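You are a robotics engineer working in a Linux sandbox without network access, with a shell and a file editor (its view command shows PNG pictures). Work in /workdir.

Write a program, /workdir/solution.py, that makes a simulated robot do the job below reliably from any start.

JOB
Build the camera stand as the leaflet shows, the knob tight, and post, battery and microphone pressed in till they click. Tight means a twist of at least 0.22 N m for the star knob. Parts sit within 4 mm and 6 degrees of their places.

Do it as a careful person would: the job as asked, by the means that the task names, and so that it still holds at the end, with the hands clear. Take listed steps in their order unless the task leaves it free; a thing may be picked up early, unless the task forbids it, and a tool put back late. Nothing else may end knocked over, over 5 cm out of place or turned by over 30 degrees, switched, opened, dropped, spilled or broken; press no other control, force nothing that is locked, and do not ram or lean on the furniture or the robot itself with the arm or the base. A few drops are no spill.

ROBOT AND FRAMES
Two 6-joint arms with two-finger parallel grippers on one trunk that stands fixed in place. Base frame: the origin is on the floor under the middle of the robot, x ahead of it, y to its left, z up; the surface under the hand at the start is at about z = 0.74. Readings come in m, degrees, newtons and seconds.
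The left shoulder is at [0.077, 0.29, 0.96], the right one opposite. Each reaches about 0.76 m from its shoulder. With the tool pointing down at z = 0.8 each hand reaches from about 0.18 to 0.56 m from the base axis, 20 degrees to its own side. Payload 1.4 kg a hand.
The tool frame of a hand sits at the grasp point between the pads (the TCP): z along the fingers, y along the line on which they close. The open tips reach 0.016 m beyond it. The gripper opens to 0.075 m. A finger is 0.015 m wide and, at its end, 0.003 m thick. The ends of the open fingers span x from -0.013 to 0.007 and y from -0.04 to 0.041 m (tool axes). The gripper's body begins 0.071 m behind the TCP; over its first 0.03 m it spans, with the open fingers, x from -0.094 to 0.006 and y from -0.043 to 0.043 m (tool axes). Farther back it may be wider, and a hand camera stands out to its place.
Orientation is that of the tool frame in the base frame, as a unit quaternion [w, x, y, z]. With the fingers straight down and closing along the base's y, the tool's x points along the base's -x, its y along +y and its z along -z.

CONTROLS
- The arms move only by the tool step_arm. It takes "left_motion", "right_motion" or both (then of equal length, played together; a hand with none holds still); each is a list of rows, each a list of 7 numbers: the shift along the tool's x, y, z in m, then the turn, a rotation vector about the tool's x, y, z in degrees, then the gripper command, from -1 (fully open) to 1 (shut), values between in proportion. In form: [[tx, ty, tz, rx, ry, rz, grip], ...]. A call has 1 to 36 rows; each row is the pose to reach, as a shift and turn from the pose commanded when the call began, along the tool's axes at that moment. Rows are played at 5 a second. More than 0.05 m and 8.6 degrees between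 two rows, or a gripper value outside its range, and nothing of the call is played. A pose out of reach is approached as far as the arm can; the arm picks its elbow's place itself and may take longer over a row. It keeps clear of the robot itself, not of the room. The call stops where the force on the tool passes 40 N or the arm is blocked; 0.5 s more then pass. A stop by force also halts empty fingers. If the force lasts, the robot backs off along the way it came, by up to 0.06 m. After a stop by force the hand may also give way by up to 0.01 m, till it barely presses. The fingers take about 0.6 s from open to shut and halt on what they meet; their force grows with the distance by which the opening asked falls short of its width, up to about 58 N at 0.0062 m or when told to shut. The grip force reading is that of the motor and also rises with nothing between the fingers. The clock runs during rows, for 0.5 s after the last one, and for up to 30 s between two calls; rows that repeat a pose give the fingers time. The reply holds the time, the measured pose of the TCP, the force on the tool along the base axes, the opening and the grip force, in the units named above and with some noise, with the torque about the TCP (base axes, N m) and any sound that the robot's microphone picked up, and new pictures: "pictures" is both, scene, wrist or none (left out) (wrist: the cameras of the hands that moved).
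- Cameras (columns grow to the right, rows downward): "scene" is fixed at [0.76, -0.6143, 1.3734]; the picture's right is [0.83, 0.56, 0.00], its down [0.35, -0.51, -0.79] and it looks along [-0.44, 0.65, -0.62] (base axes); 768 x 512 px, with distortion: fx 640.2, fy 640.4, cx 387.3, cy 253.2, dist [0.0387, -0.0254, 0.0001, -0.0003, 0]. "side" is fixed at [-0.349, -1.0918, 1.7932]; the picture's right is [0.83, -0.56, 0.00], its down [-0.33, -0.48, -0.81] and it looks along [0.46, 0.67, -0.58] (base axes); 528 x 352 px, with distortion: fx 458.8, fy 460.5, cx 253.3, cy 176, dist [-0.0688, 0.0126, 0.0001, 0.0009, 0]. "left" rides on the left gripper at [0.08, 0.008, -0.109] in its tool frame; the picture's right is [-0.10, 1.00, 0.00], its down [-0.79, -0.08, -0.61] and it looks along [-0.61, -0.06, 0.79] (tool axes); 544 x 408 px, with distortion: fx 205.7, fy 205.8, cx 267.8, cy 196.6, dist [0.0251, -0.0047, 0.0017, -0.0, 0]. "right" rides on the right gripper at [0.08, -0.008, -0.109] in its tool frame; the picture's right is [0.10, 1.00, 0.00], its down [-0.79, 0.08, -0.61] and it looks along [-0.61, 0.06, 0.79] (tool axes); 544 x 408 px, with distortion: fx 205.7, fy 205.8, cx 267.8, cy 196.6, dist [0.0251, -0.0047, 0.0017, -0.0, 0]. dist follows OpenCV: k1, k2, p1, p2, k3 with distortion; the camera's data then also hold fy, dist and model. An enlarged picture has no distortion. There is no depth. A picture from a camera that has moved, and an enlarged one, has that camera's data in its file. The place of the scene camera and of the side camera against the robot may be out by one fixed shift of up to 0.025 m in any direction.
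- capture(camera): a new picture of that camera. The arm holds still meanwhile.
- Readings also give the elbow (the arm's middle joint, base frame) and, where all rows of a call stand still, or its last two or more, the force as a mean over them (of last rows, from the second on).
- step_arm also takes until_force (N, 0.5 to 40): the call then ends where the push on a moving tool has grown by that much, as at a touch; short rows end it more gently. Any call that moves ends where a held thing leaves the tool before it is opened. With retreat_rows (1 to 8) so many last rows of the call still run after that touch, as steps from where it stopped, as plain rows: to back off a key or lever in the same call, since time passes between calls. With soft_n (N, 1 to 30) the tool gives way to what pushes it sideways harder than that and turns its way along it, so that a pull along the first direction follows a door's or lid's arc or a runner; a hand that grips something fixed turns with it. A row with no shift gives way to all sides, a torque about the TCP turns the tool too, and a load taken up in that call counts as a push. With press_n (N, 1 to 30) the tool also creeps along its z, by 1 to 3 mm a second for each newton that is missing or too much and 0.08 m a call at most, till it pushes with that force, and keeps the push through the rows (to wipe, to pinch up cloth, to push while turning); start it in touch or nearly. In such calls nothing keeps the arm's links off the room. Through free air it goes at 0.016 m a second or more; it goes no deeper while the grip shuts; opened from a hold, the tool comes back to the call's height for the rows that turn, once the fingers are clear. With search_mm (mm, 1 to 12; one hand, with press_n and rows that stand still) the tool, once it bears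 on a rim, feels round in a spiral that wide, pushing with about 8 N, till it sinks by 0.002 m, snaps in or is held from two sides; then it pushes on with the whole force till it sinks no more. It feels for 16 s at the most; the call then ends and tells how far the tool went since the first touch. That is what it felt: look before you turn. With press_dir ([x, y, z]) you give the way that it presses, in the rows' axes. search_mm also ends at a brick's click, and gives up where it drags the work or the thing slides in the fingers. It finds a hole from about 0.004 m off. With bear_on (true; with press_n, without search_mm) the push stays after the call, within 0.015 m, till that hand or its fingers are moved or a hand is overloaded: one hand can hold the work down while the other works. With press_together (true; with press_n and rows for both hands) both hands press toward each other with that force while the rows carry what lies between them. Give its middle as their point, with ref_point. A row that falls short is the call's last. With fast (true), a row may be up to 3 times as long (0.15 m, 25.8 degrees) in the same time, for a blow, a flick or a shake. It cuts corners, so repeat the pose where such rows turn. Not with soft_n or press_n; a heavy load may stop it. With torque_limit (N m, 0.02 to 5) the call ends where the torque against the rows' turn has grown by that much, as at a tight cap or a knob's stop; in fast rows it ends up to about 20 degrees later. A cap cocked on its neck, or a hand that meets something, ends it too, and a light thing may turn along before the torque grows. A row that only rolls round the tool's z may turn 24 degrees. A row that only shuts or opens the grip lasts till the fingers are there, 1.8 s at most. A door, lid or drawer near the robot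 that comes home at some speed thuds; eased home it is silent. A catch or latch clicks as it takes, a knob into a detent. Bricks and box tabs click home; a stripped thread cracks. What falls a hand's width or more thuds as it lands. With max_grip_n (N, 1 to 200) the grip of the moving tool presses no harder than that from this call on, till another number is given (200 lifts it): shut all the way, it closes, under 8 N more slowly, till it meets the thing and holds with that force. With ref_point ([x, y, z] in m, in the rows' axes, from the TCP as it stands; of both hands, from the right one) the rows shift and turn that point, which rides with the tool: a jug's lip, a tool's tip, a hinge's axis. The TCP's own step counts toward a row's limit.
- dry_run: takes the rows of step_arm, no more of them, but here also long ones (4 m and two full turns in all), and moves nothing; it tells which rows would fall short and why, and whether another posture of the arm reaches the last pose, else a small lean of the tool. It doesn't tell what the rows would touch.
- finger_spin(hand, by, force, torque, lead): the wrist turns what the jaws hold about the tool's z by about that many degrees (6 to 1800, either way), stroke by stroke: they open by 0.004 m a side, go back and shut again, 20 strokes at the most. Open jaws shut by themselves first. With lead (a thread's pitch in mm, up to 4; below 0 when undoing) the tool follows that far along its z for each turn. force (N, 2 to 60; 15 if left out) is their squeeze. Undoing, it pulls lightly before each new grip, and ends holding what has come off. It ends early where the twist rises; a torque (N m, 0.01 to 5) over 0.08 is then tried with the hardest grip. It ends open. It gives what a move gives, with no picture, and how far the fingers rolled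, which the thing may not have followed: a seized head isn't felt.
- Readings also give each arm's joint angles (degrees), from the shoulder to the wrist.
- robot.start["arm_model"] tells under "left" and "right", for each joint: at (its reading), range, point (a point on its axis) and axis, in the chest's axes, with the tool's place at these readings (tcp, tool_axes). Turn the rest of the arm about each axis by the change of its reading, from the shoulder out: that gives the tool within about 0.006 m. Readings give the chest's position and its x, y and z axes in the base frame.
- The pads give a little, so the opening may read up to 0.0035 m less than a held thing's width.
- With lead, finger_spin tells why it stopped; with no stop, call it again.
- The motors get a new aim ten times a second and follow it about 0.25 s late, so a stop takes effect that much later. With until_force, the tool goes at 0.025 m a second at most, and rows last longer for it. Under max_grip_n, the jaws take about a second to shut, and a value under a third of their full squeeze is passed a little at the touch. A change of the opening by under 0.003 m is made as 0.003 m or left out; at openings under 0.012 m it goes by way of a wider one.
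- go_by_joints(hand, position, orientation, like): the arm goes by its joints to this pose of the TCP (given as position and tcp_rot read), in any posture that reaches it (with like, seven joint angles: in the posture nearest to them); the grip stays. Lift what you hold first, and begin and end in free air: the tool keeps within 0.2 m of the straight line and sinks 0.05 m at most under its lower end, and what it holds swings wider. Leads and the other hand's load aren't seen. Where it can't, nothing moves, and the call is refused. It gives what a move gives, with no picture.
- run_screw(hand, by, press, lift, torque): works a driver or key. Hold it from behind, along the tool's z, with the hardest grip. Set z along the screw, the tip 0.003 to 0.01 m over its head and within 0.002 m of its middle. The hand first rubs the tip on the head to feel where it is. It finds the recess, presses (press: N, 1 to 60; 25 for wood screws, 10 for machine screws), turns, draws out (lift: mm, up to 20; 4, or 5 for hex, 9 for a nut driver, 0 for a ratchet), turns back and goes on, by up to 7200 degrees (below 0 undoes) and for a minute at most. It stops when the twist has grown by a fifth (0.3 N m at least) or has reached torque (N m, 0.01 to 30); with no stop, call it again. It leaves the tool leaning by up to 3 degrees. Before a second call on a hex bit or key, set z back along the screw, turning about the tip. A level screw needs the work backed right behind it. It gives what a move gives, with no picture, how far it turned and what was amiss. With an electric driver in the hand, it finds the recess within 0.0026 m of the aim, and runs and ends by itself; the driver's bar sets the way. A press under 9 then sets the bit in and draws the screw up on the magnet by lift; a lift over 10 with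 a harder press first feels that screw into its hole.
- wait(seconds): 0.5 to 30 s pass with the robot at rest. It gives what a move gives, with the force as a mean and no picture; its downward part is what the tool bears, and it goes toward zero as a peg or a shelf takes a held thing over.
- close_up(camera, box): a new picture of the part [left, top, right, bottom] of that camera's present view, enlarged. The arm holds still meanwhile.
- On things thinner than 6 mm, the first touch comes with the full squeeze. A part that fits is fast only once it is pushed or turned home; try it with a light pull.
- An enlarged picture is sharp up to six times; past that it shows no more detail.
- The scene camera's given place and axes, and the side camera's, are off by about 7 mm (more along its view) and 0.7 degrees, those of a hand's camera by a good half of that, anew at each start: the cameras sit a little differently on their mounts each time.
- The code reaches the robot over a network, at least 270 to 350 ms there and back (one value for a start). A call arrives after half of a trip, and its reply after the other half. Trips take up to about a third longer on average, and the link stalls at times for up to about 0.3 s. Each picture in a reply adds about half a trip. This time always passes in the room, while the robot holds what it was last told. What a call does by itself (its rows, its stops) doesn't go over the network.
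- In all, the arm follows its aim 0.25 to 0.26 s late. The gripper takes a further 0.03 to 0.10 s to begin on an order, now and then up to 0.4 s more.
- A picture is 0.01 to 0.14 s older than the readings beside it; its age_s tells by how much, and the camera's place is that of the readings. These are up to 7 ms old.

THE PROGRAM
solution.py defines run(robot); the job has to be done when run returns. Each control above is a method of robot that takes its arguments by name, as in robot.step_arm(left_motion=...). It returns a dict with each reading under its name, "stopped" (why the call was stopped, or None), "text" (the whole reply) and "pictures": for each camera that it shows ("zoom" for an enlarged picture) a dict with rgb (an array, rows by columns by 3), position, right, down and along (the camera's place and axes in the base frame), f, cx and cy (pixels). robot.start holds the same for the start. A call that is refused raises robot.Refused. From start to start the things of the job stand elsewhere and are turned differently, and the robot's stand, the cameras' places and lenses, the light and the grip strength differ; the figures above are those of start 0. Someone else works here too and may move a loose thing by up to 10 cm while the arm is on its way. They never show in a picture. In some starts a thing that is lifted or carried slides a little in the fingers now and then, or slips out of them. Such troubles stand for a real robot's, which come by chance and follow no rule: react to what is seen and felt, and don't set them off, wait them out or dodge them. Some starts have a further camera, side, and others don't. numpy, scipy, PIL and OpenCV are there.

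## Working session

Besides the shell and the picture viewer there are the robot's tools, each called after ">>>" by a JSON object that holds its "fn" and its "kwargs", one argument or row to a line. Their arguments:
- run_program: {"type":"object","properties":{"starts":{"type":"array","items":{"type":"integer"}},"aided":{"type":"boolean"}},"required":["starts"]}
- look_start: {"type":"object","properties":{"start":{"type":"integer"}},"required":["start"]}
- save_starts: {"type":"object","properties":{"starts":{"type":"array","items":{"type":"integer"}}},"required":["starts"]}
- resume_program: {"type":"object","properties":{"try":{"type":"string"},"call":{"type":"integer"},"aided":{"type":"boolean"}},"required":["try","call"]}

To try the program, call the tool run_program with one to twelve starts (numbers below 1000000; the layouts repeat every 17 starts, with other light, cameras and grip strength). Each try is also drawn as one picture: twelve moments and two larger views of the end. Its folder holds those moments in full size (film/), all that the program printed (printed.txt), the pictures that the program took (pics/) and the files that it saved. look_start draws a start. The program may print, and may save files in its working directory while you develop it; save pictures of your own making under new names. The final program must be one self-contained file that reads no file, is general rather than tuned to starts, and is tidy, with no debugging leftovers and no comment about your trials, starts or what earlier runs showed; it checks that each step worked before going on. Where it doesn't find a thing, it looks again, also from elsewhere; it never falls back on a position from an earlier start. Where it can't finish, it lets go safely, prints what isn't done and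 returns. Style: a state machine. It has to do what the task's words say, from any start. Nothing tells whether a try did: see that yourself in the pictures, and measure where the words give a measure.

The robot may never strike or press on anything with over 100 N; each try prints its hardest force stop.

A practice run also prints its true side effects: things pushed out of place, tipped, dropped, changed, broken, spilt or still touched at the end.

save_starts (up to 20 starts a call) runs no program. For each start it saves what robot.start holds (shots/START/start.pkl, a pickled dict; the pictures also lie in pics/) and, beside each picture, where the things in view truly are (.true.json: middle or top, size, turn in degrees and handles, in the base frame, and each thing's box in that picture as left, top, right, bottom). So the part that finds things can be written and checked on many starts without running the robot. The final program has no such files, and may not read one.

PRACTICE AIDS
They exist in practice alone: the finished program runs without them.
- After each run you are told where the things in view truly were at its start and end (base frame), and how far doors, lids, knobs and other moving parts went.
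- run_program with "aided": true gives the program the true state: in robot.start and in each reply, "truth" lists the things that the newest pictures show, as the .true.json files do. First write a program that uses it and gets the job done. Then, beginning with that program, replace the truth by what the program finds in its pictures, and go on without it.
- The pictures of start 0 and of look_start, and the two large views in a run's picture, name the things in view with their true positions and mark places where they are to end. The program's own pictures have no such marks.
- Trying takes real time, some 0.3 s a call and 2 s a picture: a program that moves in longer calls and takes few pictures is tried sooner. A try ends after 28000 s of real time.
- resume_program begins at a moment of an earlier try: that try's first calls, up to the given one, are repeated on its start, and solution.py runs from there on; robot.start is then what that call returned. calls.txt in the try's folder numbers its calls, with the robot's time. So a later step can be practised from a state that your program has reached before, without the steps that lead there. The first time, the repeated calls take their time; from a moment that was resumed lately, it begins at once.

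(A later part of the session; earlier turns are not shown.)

```bash
cd /workdir/dev/src; sed -n 250,510p j_*.py; cat _dev.py
```

```text
        slid = untwist(self.belief.value[self.name] @ self.plan.grasp)
        if norm(slid[:3]) > 4 * MM or norm(slid[3:]) > 5 * DEG:
            return self.carry
        for _ in range(3):
            self.hands.settle(self.side, self.tool_for(self.seat(PARTS[self.name].clear + 4 * MM)))
            miss = self.inspect()
            if norm(miss[:2]) < 2.5 * MM and norm(miss[3:]) < 2 * DEG:
                break
        return self.insert

    def insert(self):
        """Lowers the part into its fit and on to its seat; where it catches, it is lifted for another try."""
        side, part, hands = self.side, PARTS[self.name], self.hands
        aside = shift(*(MM * (self.tries > 1) * rz(2.4 * self.tries)[:, 0]))
        self.tries += 1
        hands.line(side, self.tool_for(aside @ self.seat(part.tight - 7 * MM)), 0.05, rock=True)
        trace("sunk", self.misplacement()[:3] * 1e3, hands.forces[side])  #dev
        for radii in ((1.5, 4), (4, 7.5)):
            if self.misplacement()[2] > part.tight - 3 * MM:
                hands.wiggle(side, self.foot(), *np.array(radii) * MM)
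                trace("wiggled", self.misplacement()[:3] * 1e3, hands.forces[side])  #dev
        if self.misplacement()[2] > part.tight - 5 * MM and self.inspect()[2] > part.tight - 2.2 * MM:
            hands.line(side, shift(z=part.clear - part.tight + HOVER) @ self.belief.where(side), 0.15)
            if self.tries % 4 == 0:
                self.lay_down = self.tries % 8 == 0
                raise Mishap(f"the {self.name} does not go in")
            return self.align
        if part.tight > 14 * MM:
            hands.line(side, self.tool_for(self.seat(-2 * MM)), 0.1, rock=True)
            trace("home", self.misplacement()[:3] * 1e3, hands.forces[side])  #dev
            if self.misplacement()[2] > (6 if part.clicks else 3) * MM:
                hands.wiggle(side, self.foot(), 1.5 * MM, 4 * MM)
        return self.press if part.clicks else self.release

    def press(self):
        """Presses harder and harder till the part clicks."""
        for force in (19, 23, 27, 31):
            if not self.clicked():
                with suppress(Stop):
                    self.hands.press(self.side, self.foot(), force)
                trace("push", force, self.misplacement()[:3] * 1e3, self.misplacement()[3:] / DEG, self.hands.sounds)  #dev
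        if not self.clicked():
            raise Mishap(f"the {self.name} did not click")
        return self.release

    def release(self):
        self.belief.relabel(self.name, inv(self.plan.likeness))
        self.let_go(PARTS[self.name].host)
        for camera in (self.side, "scene"):
            self.sight.look(camera, [self.name, PARTS[self.name].host])
        return self.check_seat

    def check_seat(self):
        """A part that is not down in its seat, or has not clicked, stays on the list and is taken up again."""
        name, part, belief = self.name, PARTS[self.name], self.belief
        miss = untwist(inv(part.seat) @ belief.value[name])
        trace("seated", name, miss[:3] * 1e3, miss[3:] / DEG)  #dev
        trace_truth(belief)  #dev
        down = (norm(miss[:2]) < 4 * MM and miss[2] < (10.5 if name == "knob" else 5) * MM
                and norm(miss[3:5 if name == "knob" else 6]) < 6 * DEG)
        if not (self.clicked() if part.clicks else down):
            self.setbacks += 1
            return self.next_step
        belief.observe(part.host, name, part.seat, part.play)
        self.mounted.add(name)
        self.hands.sounds, self.setbacks = "", 0
        return self.next_step

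    # ---- tightening the knob

    def tighten(self):
        """Brings a hand to the knob, for strokes as long as it can make."""
        self.name = "knob"
        side, stroke = self.planner.stroke()
        if side is None:
            raise Mishap("no hand can turn the knob")
        self.side, self.stroke, self.strokes = side, stroke, 0
        trace("stroke", self.side, len(self.stroke), np.degrees(np.arccos(-self.stroke[0][2, 2])))  #dev
        self.arms.make_way(side, [self.round_knob(angle) for angle in np.linspace(0, self.sweep(), 5)],
                           [self.belief.where("knob")[:3, 3]])
        self.hands.set_opening(side, KNOB_OPENING)
        room = self.planner.room(side)
        self.arms.travel(side, room.joints(room.way_out(self.round_knob(0), KNOB_OPENING)))
        self.sight.overview(side)
        self.find_knob()
        self.hands.line(side, self.round_knob(0))
        return self.turn

    def sweep(self):
        return (len(self.stroke) - 1) * 10 * DEG

    def round_knob(self, angle):
        """The tool's pose at this angle of a stroke."""
        return pose(rz(-angle), self.belief.where("knob")[:3, 3]) @ self.stroke[0]

    def sweep_to(self, start, end, pace, **options):
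        angles = np.linspace(start, end, int(abs(end - start) / (10 * DEG)) + 2)[1:]
        self.hands.move(self.side, [self.hands.joints(self.side, self.round_knob(a)) for a in angles], pace, **options)

    def find_knob(self):
        if not self.sight.confirm("knob", self.cameras(), 2):
            self.find_stand()

    def grip_knob(self):
        hands, side = self.hands, self.side
        if self.strokes % 4 == 0:
            self.find_knob()
        miss = untwist(inv(self.round_knob(0)) @ self.belief.where(side))
        trace("knob", self.strokes, untwist(inv(PARTS["knob"].seat) @ self.belief.value["knob"])[:3] * 1e3, "plate", self.belief.where("plate")[:2, 3] * 1e3, round(yaw_of(self.belief.where("plate")) / DEG, 1), "off", miss[:3] * 1e3)  #dev
        if norm(miss[:3]) > 2.5 * MM:
            hands.settle(side, self.round_knob(0))
        hands.set_opening(side, 0)
        if abs(hands.openings[side] - 38 * MM) > 3 * MM:
            hands.set_opening(side, KNOB_OPENING)
            if self.sight.confirm("knob", self.cameras(), widen=2.5) is False:
                self.find_stand()
                self.belief.forget("knob")
                self.mounted.remove("knob")
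                self.screwed = 0.0
            raise Mishap("the fingers did not close on the knob")

    def turn(self):
        """One stroke. Near the end of the thread, or once the knob resists, it goes in steps and reads the twist."""
        belief, hands, side = self.belief, self.hands, self.side
        self.grip_knob()
        angle, twist_felt, stopped = 0.0, 0.0, False
        while angle < self.sweep() - 4 * DEG and twist_felt < KNOB_TORQUE:
            wary = stopped or twist_felt > 0.25
            step = 7 * DEG if wary else max(THREAD - self.screwed - angle, 18 * DEG)
            try:
                self.sweep_to(angle, min(angle + step, self.sweep()), 0.5 if wary else 0.9, force=-4 * Z,
                              **({"torque_limit": 0.5} if step > 30 * DEG else {}))
                stopped, twist_felt = False, hands.torques[side][2]
            except Stop as stop:
                if "torque" not in str(stop):
                    hands.set_opening(side, KNOB_OPENING)
                    raise
                stopped = True
            angle += -rotvec(belief.where(side) @ inv(self.round_knob(angle)))[2]
            trace("turned", round(angle / DEG), round((self.screwed + angle) / DEG), hands.torques[side], hands.forces[side])  #dev
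        if twist_felt > 0.25:
            hands.relax(side)
        hands.set_opening(side, KNOB_OPENING)
        self.screwed, self.strokes = self.screwed + angle, self.strokes + 1
        belief.value["knob"] = belief.value["knob"] @ pose(rz(-angle), -KNOB_PITCH * angle / (2 * np.pi) * Z)
        belief.loosen("knob", spread(0.05, 0.05, 0.3, 0.1, 0.1, 3))
        if twist_felt >= KNOB_TORQUE:
            return self.check_knob
        if self.screwed > 1.6 * THREAD:
            self.screwed = THREAD
            raise Mishap("the knob does not come tight")
        self.sweep_to(angle, 0, 1.0)
        return self.turn

    def check_knob(self):
        """The knob has to be down on the arm; lamp and arm stand straight under it."""
        belief = self.belief
        self.arms.back_off(self.side)
        for name in ("lamp", "spacer", "arm"):
            belief.put(name, "post", PARTS[name].seat, spread(0.3, 0.3, 0.3, 0.5, 0.5, 1))
        for camera in (self.side, "scene"):
            self.sight.look(camera, ["arm", "knob", "lamp"], border=0.03)
        height = belief.between("arm", "knob")[0][2, 3] - 20 * MM
        trace("knob height", height * 1e3)  #dev
        if height > 3.5 * MM:
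            raise Mishap("the knob resists but is not down")
        self.tight, self.setbacks = True, 0
        return self.next_step

    # ---- setbacks and the end

    def recover(self):
        """Gets the hand clear after a mishap, and finds out whether it still holds its part."""
        side, hands = self.side, self.hands
        hands.pause()
        name = self.arms.held(side)
        if name is None:
            if hands.grips[side] == 1:
                hands.set_opening(side, KNOB_OPENING)
            with suppress(Mishap):
                self.arms.back_off(side)
            return self.next_step
        if self.over_seat() and self.clicked():
            return self.release
        if hands.has_lost(side):
            return self.retrieve
        rise = PARTS[name].clear + HOVER - self.misplacement()[2] if self.over_seat() else 0.0
        if rise > 0:
            hands.line(side, shift(z=rise) @ self.belief.where(side), 0.15)
        if "plate" not in self.belief and not self.finder.search("plate"):
            raise Mishap("the plate is not found")
        self.lay_down |= self.setbacks >= MOST_SETBACKS
        return self.carry

    def retrieve(self):
        """Seeks a part that has slipped out of the hand: on its seat, if it was over that, and round about."""
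        name, side = self.name, self.side
        heights = (0.0, min(self.misplacement()[2], PARTS[name].tight)) if self.over_seat() else ()
        self.belief.forget(name)
        self.hands.set_opening(side, self.plan.width + 5 * MM)
        with suppress(Mishap):
            self.arms.back_off(side)
        if self.find_on_seat(heights):
            return self.check_seat
        self.finder.search(name, True)
        return self.next_step

    def find_on_seat(self, heights):
        name, part, belief = self.name, PARTS[self.name], self.belief
        last = belief.where(name) if name in belief.value else None
        for height in heights if part.host in belief else ():
            belief.put(name, part.host, part.seat @ shift(z=height), spread(1.5, 1.5, 7, 3, 3, 6))
            if self.sight.confirm(name, self.cameras(), 2, border=0.03, widen=0):
                return True
            belief.put(name, None, belief.where(name) if last is None else last, ON_TABLE)
            belief.forget(name)
        return False

    def lower_and_let_go(self):
        room, T = self.planner.room(self.side), self.belief.where(self.side)
        load = apply(self.belief.value[self.name], PARTS[self.name].skin)
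        while joint_room(room.joints(T)) > 2 * DEG and min(room.gaps(room.joints(T), self.plan.width, load)) > 0:
            T = shift(z=-2 * MM) @ T
        with suppress(Mishap):
            self.hands.line(self.side, T, 0.15)
        self.let_go(None)

    def give_up(self):
        with suppress(Mishap, self.robot.Refused):
            if self.arms.held(self.side):
                self.lower_and_let_go()
        self.park()
        left = [f"the {name} is not mounted" for name in STEPS if name not in self.mounted]
        print("Not done:", ", ".join(left + ["the knob is not tight"] * (not self.tight)))

    def park(self):
        for side in SIDE:
            with suppress(Mishap, self.robot.Refused):
                self.arms.perch(side)

    def finish(self):
        """Takes the hands clear, and looks once more at the parts that nothing holds down."""
        self.park()
        for name in ("camera", "battery", "microphone"):
            if self.sight.confirm(name, ("scene", "side", *SIDE), widen=2.5) is False:
                trace("not on its seat", name)  #dev
                self.belief.forget(name)
                if self.finder.search(name, True):
                    self.mounted.remove(name)
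                    return self.next_step
                self.park()
                print(f"Not sure: the {name} was mounted, but is not seen in its place")
                break
        trace("DONE")  #dev
        return None


def run(robot):
    Builder(robot).run()
import os
TRACE={'file':None,'n':0,'pics':False,'t':0}
def trace(*a):
    import numpy as np
    np.set_printoptions(precision=2,suppress=True,linewidth=200)
    if TRACE['file']: print('%.0f'%TRACE['t'],*a,file=TRACE['file'],flush=True)
def trace_fit(sight,view,name,match,fit,expected,good,slack):
    if not TRACE['file']: return
    if not hasattr(view,'id'): TRACE['n']+=1;view.id=TRACE['n'];view.im=np.ascontiguousarray((255*(view.rgb/255.)**0.7).astype(np.uint8));view.k=0
    if fit is None: trace('  fit',view.id,view.camera,name,'none');return
    c=PARTS[name].shape.middle;E=sight.belief.where(view.frame)[:3,:3]
    d=E@(apply(fit.pose,c)-apply(expected,c));r=E@rotvec(fit.pose@inv(expected))
    trace('  fit',view.id,view.camera,name,'OK ' if good else 'BAD','s%.2f n%d seen%.2f sur%.1f tint%.2f c%.2f'%(fit.score,fit.count,fit.share_seen,fit.surprise,match.tint_share(fit.pose),match.shows_accent(fit.pose,*PARTS[name].accent) if PARTS[name].accent else 0),(d*1e3).round(1),(r/DEG).round(1),'' if slack is None else 'slack' if not isinstance(slack,str) else slack)
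    if TRACE['pics']:
        for p in match.samples(fit.pose,400)[1]: cv2.circle(view.im,tuple(np.round(p*16).astype(int)),12,(0,255,0) if good else (255,0,0),-1,cv2.LINE_AA,4)
        view.k+=1;cv2.putText(view.im,f'{view.id} {view.camera} {name} {fit.score:.2f}',(4,14*view.k),0,.45,(255,255,0),1,cv2.LINE_AA)
        os.makedirs('ov',exist_ok=True);cv2.imwrite(f'ov/{view.id:03d}.jpg',view.im[:,:,::-1])
MOVES=[]
def trace_move(hands,side,before,n,reply):
    q=hands.belief.joints[side];aim=hands.aims[side]
    MOVES.append((TRACE['t'],side,before,q,aim,n,hands.masses[side],hands.leans[side].copy(),TRACE.get('state'),None,reply['stopped']))
    extra=[l for l in reply['text'].split('\n') if not l.startswith(('left_','right_','chest','time_s','stops so far','hardest')) and 'joints allow' not in l and l.strip()]
    if TRACE.get('moves') or extra: trace('    mv',side[0],n,(hands.belief.where(side)[:3,3]*1e3).round(1),'lead',np.degrees(aim-q),'F',hands.forces[side].round(1),'w%.1f'%(hands.openings[side]*1e3),*extra)
TRUE={'plate':('stand plate',(0,0,20)),'post':('square post',(0,0,90)),'block':('post block',(0,0,17)),'spacer':('square spacer',(0,0,14)),'lamp':('ring lamp',(70,0,10)),'arm':('camera arm',(64,0,10)),'camera':('video camera',(0,0,40)),'battery':('camera battery',(0,0,10.3)),'knob':('star knob',(0,0,13)),'microphone':('microphone',(0,0,49))}
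def trace_truth(belief):
    trace('belief',*[f'{n} {(apply(belief.where(n),np.array(TRUE[n][1])*MM)*1e3).round().tolist()} {yaw_of(belief.where(n))/DEG:.0f}' if n in belief else n+' MISSING' for n in PARTS])
import pickle
class Counter:
    def __init__(s,robot): s.r=robot;s.n=0;s.start=robot.start;s.Refused=robot.Refused
    def __getattr__(s,k):
        f=getattr(s.r,k)
        def g(**kw):
            s.n+=1;return f(**kw)
        return g
class Pk(pickle.Pickler):
    def persistent_id(s,o):
        if isinstance(o,type) and o.__module__==Counter.__module__: return o.__name__
        if isinstance(o,Counter): return 'ROBOT'
class Un(pickle.Unpickler):
    def persistent_load(s,k): return TRACE['robot'] if k=='ROBOT' else globals()[k]
def trace_state(b,state):
    TRACE['state']=state.__name__;trace('==',state.__name__,b.name,'call',b.robot.n)
    if state.__name__ in ('choose','align','tighten','press','turn','recover','search','carry','finish'):
        g,l=b.planner.grasps,b.sight.lenses;b.planner.grasps={}
        import copy
        b.sight.lenses={}
        for k,v in l.items():
            v=b.sight.lenses[k]=copy.copy(v);v.rgb=v.images=v.colours=None
        os.makedirs('st',exist_ok=True)
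        with open(f'st/{b.robot.n}.pkl','wb') as f: Pk(f).dump((b,state.__name__,TRACE['n'],b.robot.n))
        b.planner.grasps,b.sight.lenses=g,l
def dev_run(robot,pics=True,moves=False,resume=None,state=None):
    import time,traceback,resource
    TRACE.update(file=open('log.txt','w'),pics=pics,moves=moves,robot=Counter(robot));t=time.time()
    try:
        if resume:
            b,name,TRACE['n'],TRACE['robot'].n=Un(open(resume,'rb')).load();b.run(getattr(b,state or name))
        else: real_run(TRACE['robot'])
    except Exception: trace(traceback.format_exc());print('EXCEPTION',traceback.format_exc()[-300:])
    trace('cpu %.0f real %.0f rss %.0f'%(time.process_time(),time.time()-t,resource.getrusage(0).ru_maxrss/1e3));pickle.dump(MOVES,open('moves.pkl','wb'))
def why_ends(rm,op,load=None):
    if not TRACE['file']: return
    TRACE['why']=1;o=[f'k={rm.last_route[1]}']
    for T,a,t in rm.last_route[0]:
        rm.gaps(rm.joints(T),op,load);k=sorted(rm.why,key=rm.why.get)[:2];o.append(f'{(T[:3,3]*1e3).round()} '+' '.join(f'{x} {rm.why[x]*1e3:.0f}' for x in k))
    TRACE['why']=0;return ' '.join(o)
```

```bash
cd /workdir/dev/src; sed -n 1,300p g_*.py
```

```text
# ---------------------------------------------------------------- planning

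PERCHES = {side: [joints_for(side, downward((x, -y * s, z), heading * DEG * s, tilt * DEG)) for x, y, z, heading, tilt in (
    (0.29, 0.25, 1.03, 15, 30), (0.27, 0.22, 1.15, 15, 42), (0.27, 0.32, 1.04, 12, 28), (0.28, 0.33, 1.18, 0, 48))]
    for side, s in SIDE.items()}
SPARE_OPENING, BACK_OFF, LIFT, HOVER = 15 * MM, 40 * MM, 14 * MM, 9 * MM
REGRASP_COST, LAST_RESORT, TIGHT = 3.0, 20.0, 0.36
KNOB_GRIP, KNOB_OPENING = np.array([0, 0, 20 * MM]), 52 * MM
DETOURS = ((0.09, 0.02, 0), (0, 0, 0.08), (0.14, 0.07, 0), (0.22, 0.14, 0), (0.03, 0.08, 0), (0.28, 0.2, 0))
GRIP_DEPTHS = ((3 * MM, 0.0), (8 * MM, 0.15), (11.5 * MM, 0.45), (14.5 * MM, 1.0))


def other(side):
    return "left" if side == "right" else "right"


def finger_points(opening):
    """Balls that fill both fingers, in the tool's frame."""
    one = FINGER_BALLS + [0, opening / 2, 0, 0]
    return np.vstack([one, one * [1, -1, 1, 1]])


def placed_balls(T, balls):
    return np.c_[apply(T, balls[:, :3]), balls[:, 3]]


def link_balls(joints):
    """Balls along the forearm and the wrist."""
    forearm = joints[2] + np.linspace(0, 1, 8)[:, None] * (joints[3] - joints[2])
    link = unit(joints[4] - joints[3])
    outward = unit(np.cross(link, np.cross(joints[2] - joints[1], joints[3] - joints[2])))
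    return np.c_[np.vstack([forearm, (joints[3] + joints[4]) / 2, joints[4] + 0.05 * outward]), np.full(10, 0.036)]


def arm_balls(belief, side, q):
    """Balls that roughly fill an arm with open fingers."""
    T, joints, _ = chain(side, q + belief.joint_error(side, q))
    mounting = belief.mounting(side)
    hand = placed_balls(mounting @ T, np.vstack([HAND_BALLS, finger_points(FULL_OPENING)[::9]]))
    return np.vstack([hand, link_balls(apply(mounting, joints))])


def gap_between(a, b):
    return (np.linalg.norm(a[:, None, :3] - b[:, :3], axis=2) - a[:, 3:] - b[:, 3]).min()


def shortened(path, toward):
    """A path's postures after the first, with the corners cut as far as the straight ways have room."""
    path = [a + (b - a) * share for a, b in zip(path, path[1:]) for share in (0, 1 / 3, 2 / 3)] + path[-1:]
    short, at = [], 0
    while at < len(path) - 1:
        at = next(j for j in range(len(path) - 1, at, -1) if j == at + 1 or toward(path[at], path[j]) is path[j])
        short.append(path[at])
    return short


def route_length(side, a, b):
    A, B = tool_pose(side, a), tool_pose(side, b)
    return norm(A[:3, 3] - B[:3, 3]) + 0.12 * norm(b - a)


class Ground:
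    """The part of the table that is known to be free of other things: where the kit lay, and what was seen bare."""

    def __init__(self):
        self.corners, self.bare = np.zeros((0, 2)), np.zeros(Overhead.GRID.shape[:2], np.uint8)
        self.note_parts([])

    def cells(self, points):
        cells = np.round((points[:, :2] - Overhead.GRID[0, 0, :2]) / Overhead.CELL).astype(np.int32)
        return np.clip(cells, 0, np.array(self.bare.shape[::-1], np.int32) - 1)

    def note_parts(self, footprints):
        for points in footprints:
            outline = cv2.convexHull(self.cells(points))
            cv2.fillConvexPoly(self.bare, outline, 1)
            cv2.polylines(self.bare, [outline], True, 1, 9)
        self.corners = np.vstack([self.corners] + [points[:, :2] for points in footprints])
        self.near_edge, far = self.corners[:, 0].min(initial=0.4), self.corners[:, 0].max(initial=0.45)
        before_robot = [(x, y) for x in (0.0, min(0.5, far - 0.14)) for y in (-0.38, 0.38)]
        self.fence = ConvexHull(np.vstack([self.corners, before_robot])).equations
        self.left_limit = max(0.42, self.corners[:, 1].max(initial=0) + 0.08)

    def carries(self, points):
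        u, v = self.cells(points).T
        return (points[:, 0].min() > self.near_edge and (points[:, :2] @ self.fence[:, :2].T + self.fence[:, 2]).max() < 0
                and self.bare[v, u].mean() > 0.95)


class Room:
    """What one arm, with whatever it holds, has to keep clear of.

    Beyond the ground that the kit was laid out on, the arm stays above a slope, for other things stand there.
    """

    def __init__(self, belief, ground, side, seated=(), mate=None):
        self.side, self.mounting = side, belief.mounting(side)
        self.error = belief.joint_error(side, belief.joints[side])
        self.poses = {name: belief.where(name) for name in PARTS if name in belief and belief.root(name) != side}
        for name in seated:
            self.poses[name] = self.seat(name)
        self.things = {name: (PARTS[name].shape, inv(T), apply(T, PARTS[name].shape.middle))
                       for name, T in self.poses.items()}
        self.mate = arm_balls(belief, other(side), belief.joints[other(side)] if mate is None else mate)
        self.fence, self.wall = ground.fence, ground.left_limit

    def seat(self, name):
        return self.poses[PARTS[name].host] @ PARTS[name].seat

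    def joints(self, T):
        return joints_for(self.side, inv(self.mounting) @ T) - self.error

    def tool(self, q):
        return self.mounting @ tool_pose(self.side, q + self.error)

    def strain(self, T):
        """How awkward these tool poses are; infinite out of reach."""
        q = self.joints(T)
        room, tilt = joint_room(q), np.arccos(np.clip(-T[..., 2, 2], -1, 1))
        cost = (0.35 * (tilt / (30 * DEG)) ** 2 + (np.maximum(14 * DEG - room, 0) / (12 * DEG)) ** 2
                + 0.15 * (q[..., 5] / (90 * DEG)) ** 2 + (np.maximum(q[..., 0] - 50 * DEG, 0) / (11 * DEG)) ** 2)
        return np.where(room > 2 * DEG, cost, np.inf)

    def gap_to_things(self, balls, skip=()):
        gap = 0.05
        for name, (shape, back, middle) in self.things.items():
            near = np.linalg.norm(balls[:, :3] - middle, axis=1) - balls[:, 3] < shape.radius + gap
            if name not in skip and near.any():
                gap = min(gap, (shape.distance(apply(back, balls[near, :3])) - balls[near, 3]).min())
        return gap

    def gaps(self, q, opening, load=None, skip=()):
        """The free space round the arm and its load (points in the tool's frame): to things, and to the table."""
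        T, joints, _ = chain(self.side, q + self.error)
        T, joints = self.mounting @ T, apply(self.mounting, joints)
        hand = np.vstack([finger_points(opening), HAND_BALLS + [0, 0, 0, 3 * MM]]
                         + ([] if load is None else [np.c_[load, np.zeros(len(load))]]))
        hand = placed_balls(T, hand)
        balls = np.vstack([hand, link_balls(joints)])
        x, y, z, radius = balls.T
        beyond = (balls[:, :2] @ self.fence[:, :2].T + self.fence[:, 2]).max(1)
        slope = (0.04 + 0.45 * (z - TABLE) - radius - beyond).min()
        trunk = np.minimum(np.maximum(hand[:, 0] - 0.16, hand[:, 2] - 0.92),
                           np.hypot(hand[:, 0] - 0.05, hand[:, 1]) - 0.06) - hand[:, 3]
        mate = gap_between(np.vstack([balls[radius > 8 * MM], balls[::7]]), self.mate)
        self.why = dict(slope=slope - .02, wall=self.wall - (y + radius).max(), trunk=trunk.min(), mate=mate - .015, table=(z - radius).min() - TABLE, **{n: self.gap_to_things(balls, [m for m in self.things if m != n]) for n in self.things if n not in skip}) if TRACE.get('why') else None  #dev
        bounds = min(slope - 0.02, self.wall - (y + radius).max(), trunk.min(), mate - 0.015)
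        return min(self.gap_to_things(balls, skip), bounds + 0.03 if bounds > 0 else bounds), (z - radius).min() - TABLE

    def close_quarters(self, name, tool, width, opening, rise, least=0.0):
        """The drawback of taking or leaving a part with this tool pose; infinite if something is in the way."""
        worst = 0.0
        for T, apart in ((tool, opening), (tool, width), (shift(z=rise) @ tool, width),
                         (tool @ shift(z=-BACK_OFF / 2), opening), (tool @ shift(z=-BACK_OFF), opening),
                         (shift(z=rise / 2) @ tool, width))[:5 + (rise > 2 * LIFT)]:
            q = self.joints(T)
            self.why = dict(reach=-1)  #dev
            if joint_room(q) < 1.5 * DEG:
                return np.inf
            things, table = self.gaps(q, apart, None, [name])
            if things < least + MM or table < least:
                return np.inf
            worst = max(worst, 0.8 * (1 - things / (7 * MM)), 0.3 * (1 - table / (3 * MM)))
        return worst

    def way_out(self, T, opening):
        """The tool pose backed off along the fingers till the hand is in the clear, as far as it reaches."""
        best = T
        for back in np.arange(0.02, 0.141, 0.01):
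            q = self.joints(T @ shift(z=-back))
            things, table = self.gaps(q, opening) if joint_room(q) > 1.5 * DEG else (0, 0)
            if things < MM:
                break
            best = T @ shift(z=-back)
            if back > BACK_OFF and things > 0.025 and table > 0.045:
                break
        return best

    def route(self, start, goal, opening, load=None, ease=1.0, effort=60):
        """Postures that lead from one to another, or None; ease scales the room to spare.

        Trees of paths grow from both ends till they meet, and the path is then cut short.
        """
        side = self.side
        ends = [(self.tool(q), *self.gaps(q, opening, load)) for q in (start, goal)]

        def roomy(q):
            T, (things, table) = self.tool(q), self.gaps(q, opening, load)
            away = [norm(T[:3, 3] - E[:3, 3]) + 0.03 * angle_of(inv(E) @ T) for E, _, _ in ends]
            return (things >= min([0.025 * ease] + [gap - 1.5 * MM + 0.15 * ease * max(d - 0.03, 0)
                                                    for (_, gap, _), d in zip(ends, away)])
                    and table >= min([0.09 * ease] + [gap - 1.5 * MM + 0.35 * ease * d
                                                      for (_, _, gap), d in zip(ends, away)]))

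        def toward(a, b):
            """The last posture with room on the straight way from a to b."""
            count, last = int(route_length(side, a, b) / 0.016) + 1, a
            for k in range(1, count + 1):
                if not roomy(a + (b - a) * k / count):
                    return last
                last = a + (b - a) * k / count
            return b

        def extend(tree, path, target):
            q = toward(path[-1], target)
            if q is not path[-1]:
                tree.append(path + [q])
                return tree[-1]

        self.last_route = ends, 0  #dev
        if toward(start, goal) is goal:
            return [goal]
        trees, dice = [[[start]], [[goal]]], np.random.default_rng(effort)
        promise = [[min(gap, 0.04)] for _, gap, _ in ends]
        for k in range(effort):
            near, far = trees[k % 2], trees[1 - k % 2]
            at = 0 if k < 2 * len(DETOURS) else int(np.argmax(promise[k % 2]))
            promise[k % 2][at] -= MM
            grown = extend(near, near[at], self.detour(self.tool(near[at][-1]), k // 2, dice))
            met = grown and extend(far, min(far, key=lambda p: norm((p[-1] - grown[-1]) * [3, 3, 2.5, 1.2, 1, 0.6])), grown[-1])
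            if met and met[-1] is grown[-1]:
                self.last_route = ends, k  #dev
                return shortened(grown + met[-2::-1] if k % 2 == 0 else met + grown[-2::-1], toward)
            for tree, merits in zip(trees, promise):
                merits += [min(self.gaps(path[-1], opening, load)[0], 0.04) for path in tree[len(merits):]]
        return None

    def detour(self, T, k, dice):
        """The k-th posture to try as a waypoint from a tool pose: above and behind it first, then at random."""
        inward = unit((shoulder(self.side) - T[:3, 3]) * [1, 1, 0])
        for attempt in range(30):
            if k < len(DETOURS):
                up, near, back = np.array(DETOURS[k]) * 0.85 ** attempt
                S = shift(*(up * Z + near * inward)) @ T @ shift(z=-back)
            else:
                size = dice.choice([0.06, 0.15])
                S = shift(*dice.normal(size / 2 * Z, size)) @ T @ pose(rot(dice.normal(0, 3 * size, 3)))
            q = self.joints(S)
            if joint_room(q) > 2 * DEG:
                return q
        return PERCHES[self.side][0]

    def viewpoints(self, target, opening, turned=0.0):
        """Postures from which the hand's camera sees a point well, the best first."""
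        heading = np.arctan2(*(target - shoulder(self.side))[1::-1])
        sight, poses, costs = np.array([-0.3, 0, 0.954]), [], []
        for turn, tilt, distance in product(np.radians([-70, -35, 0, 35, 70]), np.radians([-12, 3, 18, 33, 48]),
                                            (0.24, 0.31, 0.39, 0.47)):
            T = downward(target, heading + turn, tilt)
            poses.append(T @ shift(*-(SIDE_MOUNTS[self.side][:3, 3] + distance * sight)))
            costs.append(7 * distance + 0.8 * tilt + 1.2 * abs(turn - turned))
        poses = np.array(poses)
        costs = np.array(costs) + self.strain(poses)
        for k in np.argsort(costs)[:np.isfinite(costs).sum()]:
            q = self.joints(poses[k])
            things, table = self.gaps(q, opening)
            if things > 0.03 and table > 0.1:
                yield q


class Grasps:
    """All the ways to hold a part: tool poses in its frame, with the width between the pads and a drawback."""

    PAD = np.array([(x, 0, z) for x in range(-6, 7, 3) for z in range(0, 16, 3)]) * MM

    def __init__(self, part):
        self.part, found = part, []
        for (place, line, width, cost), sign, (depth, drawback) in product(part.grips, (-1, 1), GRIP_DEPTHS):
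            y = sign * line
            for pitch in np.arange(48) * 7.5 * DEG:
                z = rot(y * pitch) @ -Z
                x = np.cross(y, z)
                G = pose(np.array([x, y, z]).T, place - depth * z + (12 * MM - depth) / 3 * x)
                if (any((rest @ S @ G)[2, 2] < -0.2 for rest in part.rests for S in part.likenesses[:8])
                        and self.fits(G, width)):
                    found += [np.r_[(S @ G).ravel(), width, cost + drawback] for S in part.likenesses]
        found = np.array(found)
        found = found[np.unique(np.round(found[:, :16], 4) + 0.0, axis=0, return_index=True)[1]]
        self.poses, self.widths, self.costs = found[:, :16].reshape(-1, 4, 4), found[:, 16], found[:, 17]
        self.steepest = 0.6 if len(part.turns) > 12 else 0.2

    def fits(self, G, width):
        """Whether the hand has room round the part itself."""
        balls = np.vstack([finger_points(width + 2 * MM), HAND_BALLS + [0, 0, 0, 2 * MM]])
        return (self.part.shape.distance(apply(G, balls[:, :3])) > balls[:, 3] - MM).all()

    def purchase(self, G, width):
        """The share of the pads that bears on the part."""
        pads = (apply(G, self.PAD + sign * (width / 2 - 1.5 * MM) * Y) for sign in (-1, 1))
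        return min((self.part.shape.distance(pad) < 0).mean() for pad in pads)

    def add(self, G, width, cost):
        self.poses = np.concatenate([self.poses, [G]])
        self.widths, self.costs = np.append(self.widths, width), np.append(self.costs, cost)

    def suit(self, T):
        """Which of them come from above and keep the fingers off the table, for the part at this pose."""
        tools = T @ self.poses
```

```bash
cd /workdir/dev/src; sed -n 300,580p g_*.py; cat ../lg.sh ../base.py ../ed.py
```

```text
        tools = T @ self.poses
        tips = np.array([(7, 0, 15, 1), (-5, 0, 15, 1), (-17, 0, 0, 1)]) * [MM, MM, MM, 1]
        slope = np.abs(tools[:, 2, 1])
        lowest = (tools[:, 2] @ tips.T).min(1) - slope * (self.widths / 2 + 5 * MM)
        return (tools[:, 2, 2] < -0.2) & (slope < self.steepest) & (lowest > TABLE + 0.8 * MM)


class Plan:
    """One carry of a part: by which hand, how held, and where to (a likeness of its seat, or a spot on the table).

    A small part may be taken askew by a turn about the upright; it comes round as the fingers close.
    """

    def __init__(self, side, grasp, width, cost, skew, likeness, spot):
        self.side, self.grasp, self.width, self.cost, self.skew = side, grasp, width, cost, skew
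        self.likeness, self.spot = likeness, spot

    def pick(self, here):
        return askew(here @ self.grasp, self.skew)

    def opening(self, here):
        return opening_for(self.width, here @ self.grasp, self.skew)


def askew(tools, skew):
    turned = tools.copy()
    turned[..., :3, :3] = rz(skew) @ tools[..., :3, :3]
    return turned


def opening_for(width, tool, skew=0.0):
    """How wide to come at a part; less so where one finger is nearer to the table than the other."""
    spare = SPARE_OPENING if abs(tool[2, 1]) < 0.2 else SPARE_OPENING / 2
    return min(width / np.cos(skew) + spare + 0.02 * abs(np.tan(skew)), FULL_OPENING)


class Planner:
    """Chooses hands and grasps, with stops on the table where one grasp cannot serve from pick to seat."""

    def __init__(self, belief):
        self.belief = belief
        self.ground, self.grasps, self.banned = Ground(), {}, []

    def room(self, side, seated=(), alone=False):
        """The room for an arm; alone, the other arm is taken to be as far out of the way as it goes."""
        return Room(self.belief, self.ground, side, seated, PERCHES[other(side)][-1] if alone else None)

    def lift_for(self, name):
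        """How far a part has to rise to come free of what it stands in."""
        parent = self.belief.parent[name]
        return LIFT + (0 if parent is None or parent in SIDE else 26 * MM if parent == "block" else PARTS[name].clear)

    def spots(self, name, rest, rooms):
        """Poses on free, known table for a part in this resting pose, each with a drawback for close neighbours."""
        part = PARTS[name]
        skin = apply(rest, part.skin[::len(part.skin) // 40 + 1])
        period = 2 * np.pi / (len(part.turns) if abs(rest[2, 2]) > 0.9 else 1)
        places = [np.array([x, y, TABLE]) for x in np.arange(0.25, 0.6, 0.03) for y in np.arange(-0.33, 0.34, 0.035)]
        places = [p for p in places if self.ground.carries(p + 0.025 * np.array([X, -X, Y, -Y]))]
        tries = [pose(rz(yaw), place) for place in places for yaw in np.arange(0, period - 0.01, 15 * DEG)]
        found = []
        for k in np.random.default_rng(0).permutation(len(tries)):
            points = apply(tries[k], skin)
            if self.ground.carries(points):
                gap = min(room.gap_to_things(np.c_[points, np.zeros(len(points))], [name]) for room in rooms)
                if gap > 0.012:
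                    found.append((tries[k] @ rest, max(0.0, 1 - gap / 0.04)))
            if len(found) == 260:
                break
        return found

    def plan(self, name, held=None, seated=(), early=False):
        """The next carry of a part that lies somewhere or is held (as by that plan); None if there is no way.

        With `seated`, it plans as if those parts were mounted. With `early` as well, the part is first
        taken to a spot now, from where it can be mounted then.
        """
        if name not in self.grasps:
            self.grasps[name] = Grasps(PARTS[name])
        plan = self.cheapest(name, held, seated, early)
        if plan is None and held is None and early == bool(seated) and self.improvise(name):
            plan = self.cheapest(name, held, seated, early)
        return plan

    def cheapest(self, name, held, seated, early):
        search, rests = Search(self, name, held, seated, early), list(PARTS[name].rests)
        for _ in range(6):
            best = search.best()
            while rests and (best is None or best[0] > (LAST_RESORT if search.spots else REGRASP_COST + 2)):
                search.add_spots(rests.pop(0))
                best = search.best()
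            if best is None or (seated and not early) or self.passable(name, best[1]):
                break
            trace("no route for", name, best[1].side, round(float(best[0]), 2))  #dev
            search.discourage(best[1])
            best = None
        trace("plan", name, len(seated), early, best and (best[1].side, round(float(best[0]), 2), round(float(best[1].width), 4), (best[1].grasp[:3, 3] * 1e3).round().tolist(), "skew", round(best[1].skew / DEG), "tilt", round(np.degrees(np.arccos(-(search.here @ best[1].grasp)[2, 2]))), None if best[1].spot is None else best[1].spot[:2, 3].round(2).tolist()))  #dev

    def skews(self, name):
        """The turns by which a part may be taken askew; it has to be small and to lie free."""
        part = PARTS[name]
        if part.shape.radius > 0.06 or self.belief.parent[name] is not None:
            return np.zeros(1)
        return np.radians([0, -10, 10, -20, 20] + [-35, 35] * (len(part.turns) > 12))

    def improvise(self, name):
        """Adds grasps, drawn at random near the usual ones, that reach a hemmed-in part; True if there are any."""
        grasps, here, added = self.grasps[name], self.belief.where(name), 0
        dice, usual = np.random.default_rng(len(grasps.poses)), np.flatnonzero(grasps.suit(here))
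        rooms = [self.room(side, (), True) for side in SIDE]
        for k in dice.choice(usual, 12000 * bool(len(usual))):
            room, skew, width = rooms[dice.integers(2)], dice.choice(self.skews(name)), grasps.widths[k]
            G = grasps.poses[k] @ twist(dice.uniform([-9 * MM, 0, -9 * MM, 0, -4 * DEG, 0], [9 * MM, 0, 0, 0, 4 * DEG, 0]))
            tool, opening = askew(here @ G, skew), opening_for(width, here @ G, skew)
            if added < 25 and np.isfinite(room.strain(tool)):
                loss = 1 - grasps.purchase(G, width) / max(grasps.purchase(grasps.poses[k], width), 0.2)
                if (loss < 0.4 and np.isfinite(room.close_quarters(name, tool, width, opening, self.lift_for(name)))
                        and grasps.fits(G, width)):
                    grasps.add(G, width, grasps.costs[k] + 0.5 + 2 * max(loss, 0))
                    added += 1
        trace("improvised", name, added)  #dev
        return added > 0

    def stations(self, name, plan, room):
        """The tool's poses on a carry: before the pick, after the lift, above the goal, and at the goal."""
        here = self.belief.where(name)
        pick = plan.pick(here)
        goal = (room.seat(name) @ plan.likeness if plan.spot is None else plan.spot) @ plan.grasp
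        above = shift(z=PARTS[name].clear + HOVER if plan.spot is None else LIFT) @ goal
        if self.belief.parent[name] in SIDE:
            return pick, pick, above, goal
        return room.way_out(pick, plan.opening(here)), shift(z=self.lift_for(name)) @ pick, above, goal

    def stroke(self):
        """The hand and the tool poses, in the knob's upright frame, of the longest clockwise stroke round the knob."""
        centre, best = self.belief.where("knob")[:3, 3], (0, None, None)
        for side, tilt in product(SIDE, np.radians([0, 12, 22, 32, 42])):
            room, run = self.room(side, (), True), []
            ahead = np.arctan2(*(centre - shoulder(side))[1::-1])
            for heading in ahead + np.radians(np.arange(110, -111, -10)):
                grasp = downward(KNOB_GRIP, heading, tilt) @ shift(2 * MM, 0, -5 * MM)
                q = room.joints(shift(*centre) @ grasp)
                fine = joint_room(q) > 7 * DEG and room.gaps(q, KNOB_OPENING, None, ["knob"])[0] > 6 * MM
                run = run + [grasp] if fine else []
                if min(len(run), 17) - 8 * tilt > best[0]:
                    best = (min(len(run), 17) - 8 * tilt, side, run)
        return best[1:]

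    def passable(self, name, plan):
        """Whether there are ways to the part and with it to its goal."""
        room = self.room(plan.side, (), True)
        before, lifted, above, _ = room.joints(np.array(self.stations(name, plan, room)))
        if self.belief.parent[name] not in SIDE:
            opening = plan.opening(self.belief.where(name))
            if room.route(PERCHES[plan.side][0], before, opening, None, TIGHT, 120) is None:
                trace("  no way there", why_ends(room, opening))  #dev
                return False
            del room.things[name]
        load = apply(inv(plan.grasp), PARTS[name].skin)
        way = room.route(lifted, above, plan.width, load, TIGHT, 120)
        trace("  carry", way is not None, why_ends(room, plan.width, load))  #dev
        return way is not None


class Search:
    """The cheapest chain of carries. Costs start from reach alone; close quarters are checked on the best chain only."""

    def __init__(self, planner, name, held, seated, early):
        belief, part, grasps = planner.belief, PARTS[name], planner.grasps[name]
        self.planner, self.name, self.early, self.here = planner, name, early, belief.where(name)
        self.later = {side: planner.room(side, seated, True) for side in SIDE}
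        self.now = {side: planner.room(side, (), True) for side in SIDE} if early else self.later
        self.holder = belief.parent[name] if belief.parent[name] in SIDE else None
        pickable = grasps.suit(self.here) & (self.holder is None)
        useful = np.flatnonzero(np.any([pickable] + [grasps.suit(shift(z=TABLE) @ rest) for rest in part.rests], 0))
        self.sides, self.useful = np.repeat(list(SIDE), len(useful)), np.tile(useful, 2)
        self.poses, self.widths, self.costs = (a[self.useful] for a in (grasps.poses, grasps.widths, grasps.costs))
        pickable = pickable[self.useful]
        if self.holder:
            self.poses = np.concatenate([self.poses, [belief.between(name, self.holder)[0]]])
            self.sides, self.widths, self.costs, pickable = map(
                np.append, (self.sides, self.widths, self.costs, pickable), (held.side, held.width, held.cost, False))
        self.skews = planner.skews(name)
        self.goals = self.later["left"].seat(name) @ np.array(part.goals)
        self.picking = np.full((len(self.poses), len(self.skews)), np.inf)
        self.seating = np.full((len(self.poses), len(self.goals)), np.inf)
        for side, room in self.later.items():
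            mine = (self.sides == side) & pickable
            tools = self.here @ self.poses[mine]
            costs = self.costs[mine] + 4 * np.maximum(np.abs(tools[:, 2, 1]) - 0.1, 0)
            for tool in (T for banned, hand, T in planner.banned if (banned, hand) == (name, side)):
                costs = costs + 2.5 * (np.abs(tools - tool).max((1, 2)) < 0.2)
            for j, skew in enumerate(self.skews):
                self.picking[mine, j] = 0.6 * room.strain(askew(tools, skew)) + costs + 4 * abs(skew)
            mine = self.sides == side
            tools = self.goals @ self.poses[mine, None]
            self.seating[mine] = (0.8 * (room.strain(tools) + room.strain(shift(z=part.clear + HOVER) @ tools))
                                  + LAST_RESORT * (self.costs[mine, None] >= 3))
        self.spots, self.resting, self.checked = [], np.zeros((len(self.poses), 0), np.float32), set()
        if self.holder:
            self.picking[-1, 0] = 0.0
            self.checked.add(("pick", len(self.poses) - 1, 0))

    def add_spots(self, rest):
        spots = self.planner.spots(self.name, rest, {self.now["left"], self.later["left"]})
        suits = self.planner.grasps[self.name].suit(shift(z=TABLE) @ rest)[self.useful]
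        suits &= np.abs((rest @ self.poses)[:len(suits), 2, 1]) < 0.55
        if self.holder:
            suits = np.append(suits, (rest @ self.poses[-1])[2, 2] < -0.2)
        resting = np.full((len(self.poses), len(spots)), np.inf, np.float32)
        for side, room in self.later.items():
            mine = (self.sides == side) & suits
            sloping = 4 * np.maximum(np.abs((rest @ self.poses[mine])[:, 2, 1]) - 0.1, 0)
            for j, (T, drawback) in enumerate(spots):
                resting[mine, j] = 0.6 * room.strain(T @ self.poses[mine]) + drawback / 2 + sloping
        self.spots += [T for T, _ in spots]
        self.resting = np.hstack([self.resting, resting])

    def discourage(self, plan):
        """Makes the grasps like that of a plan dearer, or (for a part in the hand) its goal."""
        if not self.holder:
            alike = np.abs(self.poses - plan.grasp)[:, :3, :3].max((1, 2)) < 0.3
            self.picking[alike & (self.sides == plan.side)] += 1.5
        elif plan.spot is None:
            self.seating[-1, np.argmin(self.seating[-1])] += 4
        else:
            self.resting[-1, [norm(T[:3, 3] - plan.spot[:3, 3]) < 0.06 for T in self.spots]] += 4

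    def check(self, table, key, rooms, tool, rise, skew=0.0):
        """Adds the cost of close quarters to an entry, once; True if that changed little."""
        if key in self.checked:
            return True
        self.checked.add(key)
        side, width = self.sides[key[1]], self.widths[key[1]]
        opening, tool = opening_for(width, tool, skew), askew(tool, skew)
        least = -MM if self.holder and key[1] == len(self.poses) - 1 else 0.0
        added = max(room[side].close_quarters(self.name, tool, width, opening, rise, least) for room in rooms)
        table[key[1:]] += added
        return added < 0.05

    def best(self):
        """The cost of the cheapest chain and its first carry."""
        part, lift = PARTS[self.name], self.planner.lift_for(self.name)
        live = np.flatnonzero(np.isfinite(self.resting).any(1))
        for _ in range(1500):
            picking, direct = self.picking.min(1), self.seating.min(1)
            onward, stopping, from_spot = direct, [np.full(len(direct), np.inf)], []
            while len(live) and len(from_spot) < 3 and not (from_spot and (picking + onward).min() < LAST_RESORT):
                totals = self.resting[live] + (self.costs + onward)[live, None].astype(np.float32)
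                from_spot.append((totals.min(0), live[totals.argmin(0)]))
                stopping.append(stopping[0].copy())
                stopping[-1][live] = (self.resting[live] + from_spot[-1][0]).min(1) + REGRASP_COST
                onward = np.minimum(direct, stopping[-1])
            costs = picking + (stopping[-1] if self.early else onward)
            k = first = int(np.argmin(costs))
            if not np.isfinite(costs[k]):
                return None
            s = int(np.argmin(self.picking[k]))
            sound = self.check(self.picking, ("pick", k, s), [self.now], self.here @ self.poses[k], lift, self.skews[s])
            stops, level = [], len(from_spot)
            while stopping[level][k] < direct[k] or (self.early and not stops):
                level -= 1
                j = int(np.argmin(self.resting[k] + from_spot[level][0]))
                stops.append(self.spots[j])
                for k in (k, from_spot[level][1][j]):
                    sound &= self.check(self.resting, ("rest", k, j), [self.now, self.later][:1 + self.early],
                                        self.spots[j] @ self.poses[k], LIFT)
            g = int(np.argmin(self.seating[k]))
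            sound &= self.check(self.seating, ("seat", k, g), [self.later], self.goals[g] @ self.poses[k], part.clear + HOVER)
            if sound:
                return costs[first], Plan(str(self.sides[first]), self.poses[first], self.widths[first],
                                          self.costs[first], self.skews[s],
                                          *((None, stops[0]) if stops else (part.goals[g], None)))
        return None
#!/bin/bash
# lg.sh RUN from to [extra-exclude] : condensed log between sim times
awk -v a=$2 -v b=$3 '$1>=a && $1<=b' /workdir/runs/$1/log.txt | grep -v "${4:-^[0-9]*   fit\| mv .*w[0-9.]*$}" | grep -v 'guesses\|^[0-9]* mark\| belief \|route .* 1.0 60 [0-9]\|  carry True' | cut -c1-${W:-170}
import sys,glob,pickle,time,os
for f in sorted(glob.glob('/workdir/dev/src/*.py')): exec(compile(open(f).read(),f,'exec'))
np.set_printoptions(precision=2,suppress=True,linewidth=200)
sys.path.insert(0,'/workdir');from tile import tile
def true_pose(truth,n):
    t=[t for t in truth if t['name']==TRUE[n][0]]
    if not t: return None
    return pose(rz(t[0]['yaw']*DEG),t[0]['centre'])@shift(*-np.array(TRUE[n][1])*MM)
def overlay(view,m,T,gamma=0.7,im=None):
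    if im is None: im=np.ascontiguousarray((255*(view.rgb/255.)**gamma).astype(np.uint8))
    _,px,n,o=m.samples(T,3000)
    for p,k in zip(px,o): cv2.circle(im,tuple(np.round(p*16).astype(int)),14,(0,255,0) if k else (0,255,255),-1,cv2.LINE_AA,4)
    return im
def mount0(h):
    s=SIDE[h];R=np.array([[0.097*s,0.9953,0],[-0.7871,0.0767*s,-0.612],[-0.6091,0.0594*s,0.7909]]).T;u,_,v=np.linalg.svd(R);return pose(u@v,[0.08,-0.008*s,-0.109])
def plot(x,y,w=300,h=200,label=''):
    im=np.full((h,w,3),255,np.uint8);x=np.array(x,float);y=np.array(y,float)
    u=10+(x-x.min())/(np.ptp(x)+1e-9)*(w-20);v=h-14-(y-y.min())/(np.ptp(y)+1e-9)*(h-34)
    P=np.c_[u,v].round().astype(np.int32);cv2.polylines(im,[P],False,(120,120,255),1,cv2.LINE_AA)
    for p in P: cv2.circle(im,tuple(map(int,p)),2,(0,0,0),-1)
    cv2.putText(im,f'{label} y {y.min():.2f}..{y.max():.2f} x {np.ptp(x):.2f}',(25,12),0,.4,(200,0,0),1,cv2.LINE_AA);cv2.rectangle(im,(0,0),(w-1,h-1),(0,0,0))
    return im
import json
def shot(s):
    st=pickle.load(open(f'/workdir/shots/{s}/start.pkl','rb'));tr={}
    for f in glob.glob(f'/workdir/shots/{s}/pics/*.true.json'):
        for t in json.load(open(f))['things']: tr[t['name']]=t
    return st,list(tr.values())
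def load(run,call):
    class Rb: pass
    TRACE['robot']=Rb()
    return Un(open(f'/workdir/runs/{run}/st/{call}.pkl','rb')).load()[0]
def sub(f,*pairs):
    p='/workdir/dev/src/'+f;s=open(p).read()
    for a,b in zip(pairs[::2],pairs[1::2]):
        assert s.count(a)==1,(f,s.count(a),a[:80]);s=s.replace(a,b)
    open(p,'w').write(s)
def between(f,a,b,new):
    p='/workdir/dev/src/'+f;s=open(p).read();assert s.count(a)==1,(f,s.count(a),a);i=s.index(a);j=s.index(b,i) if b else len(s)
    open(p,'w').write(s[:i]+new+s[j:])
```

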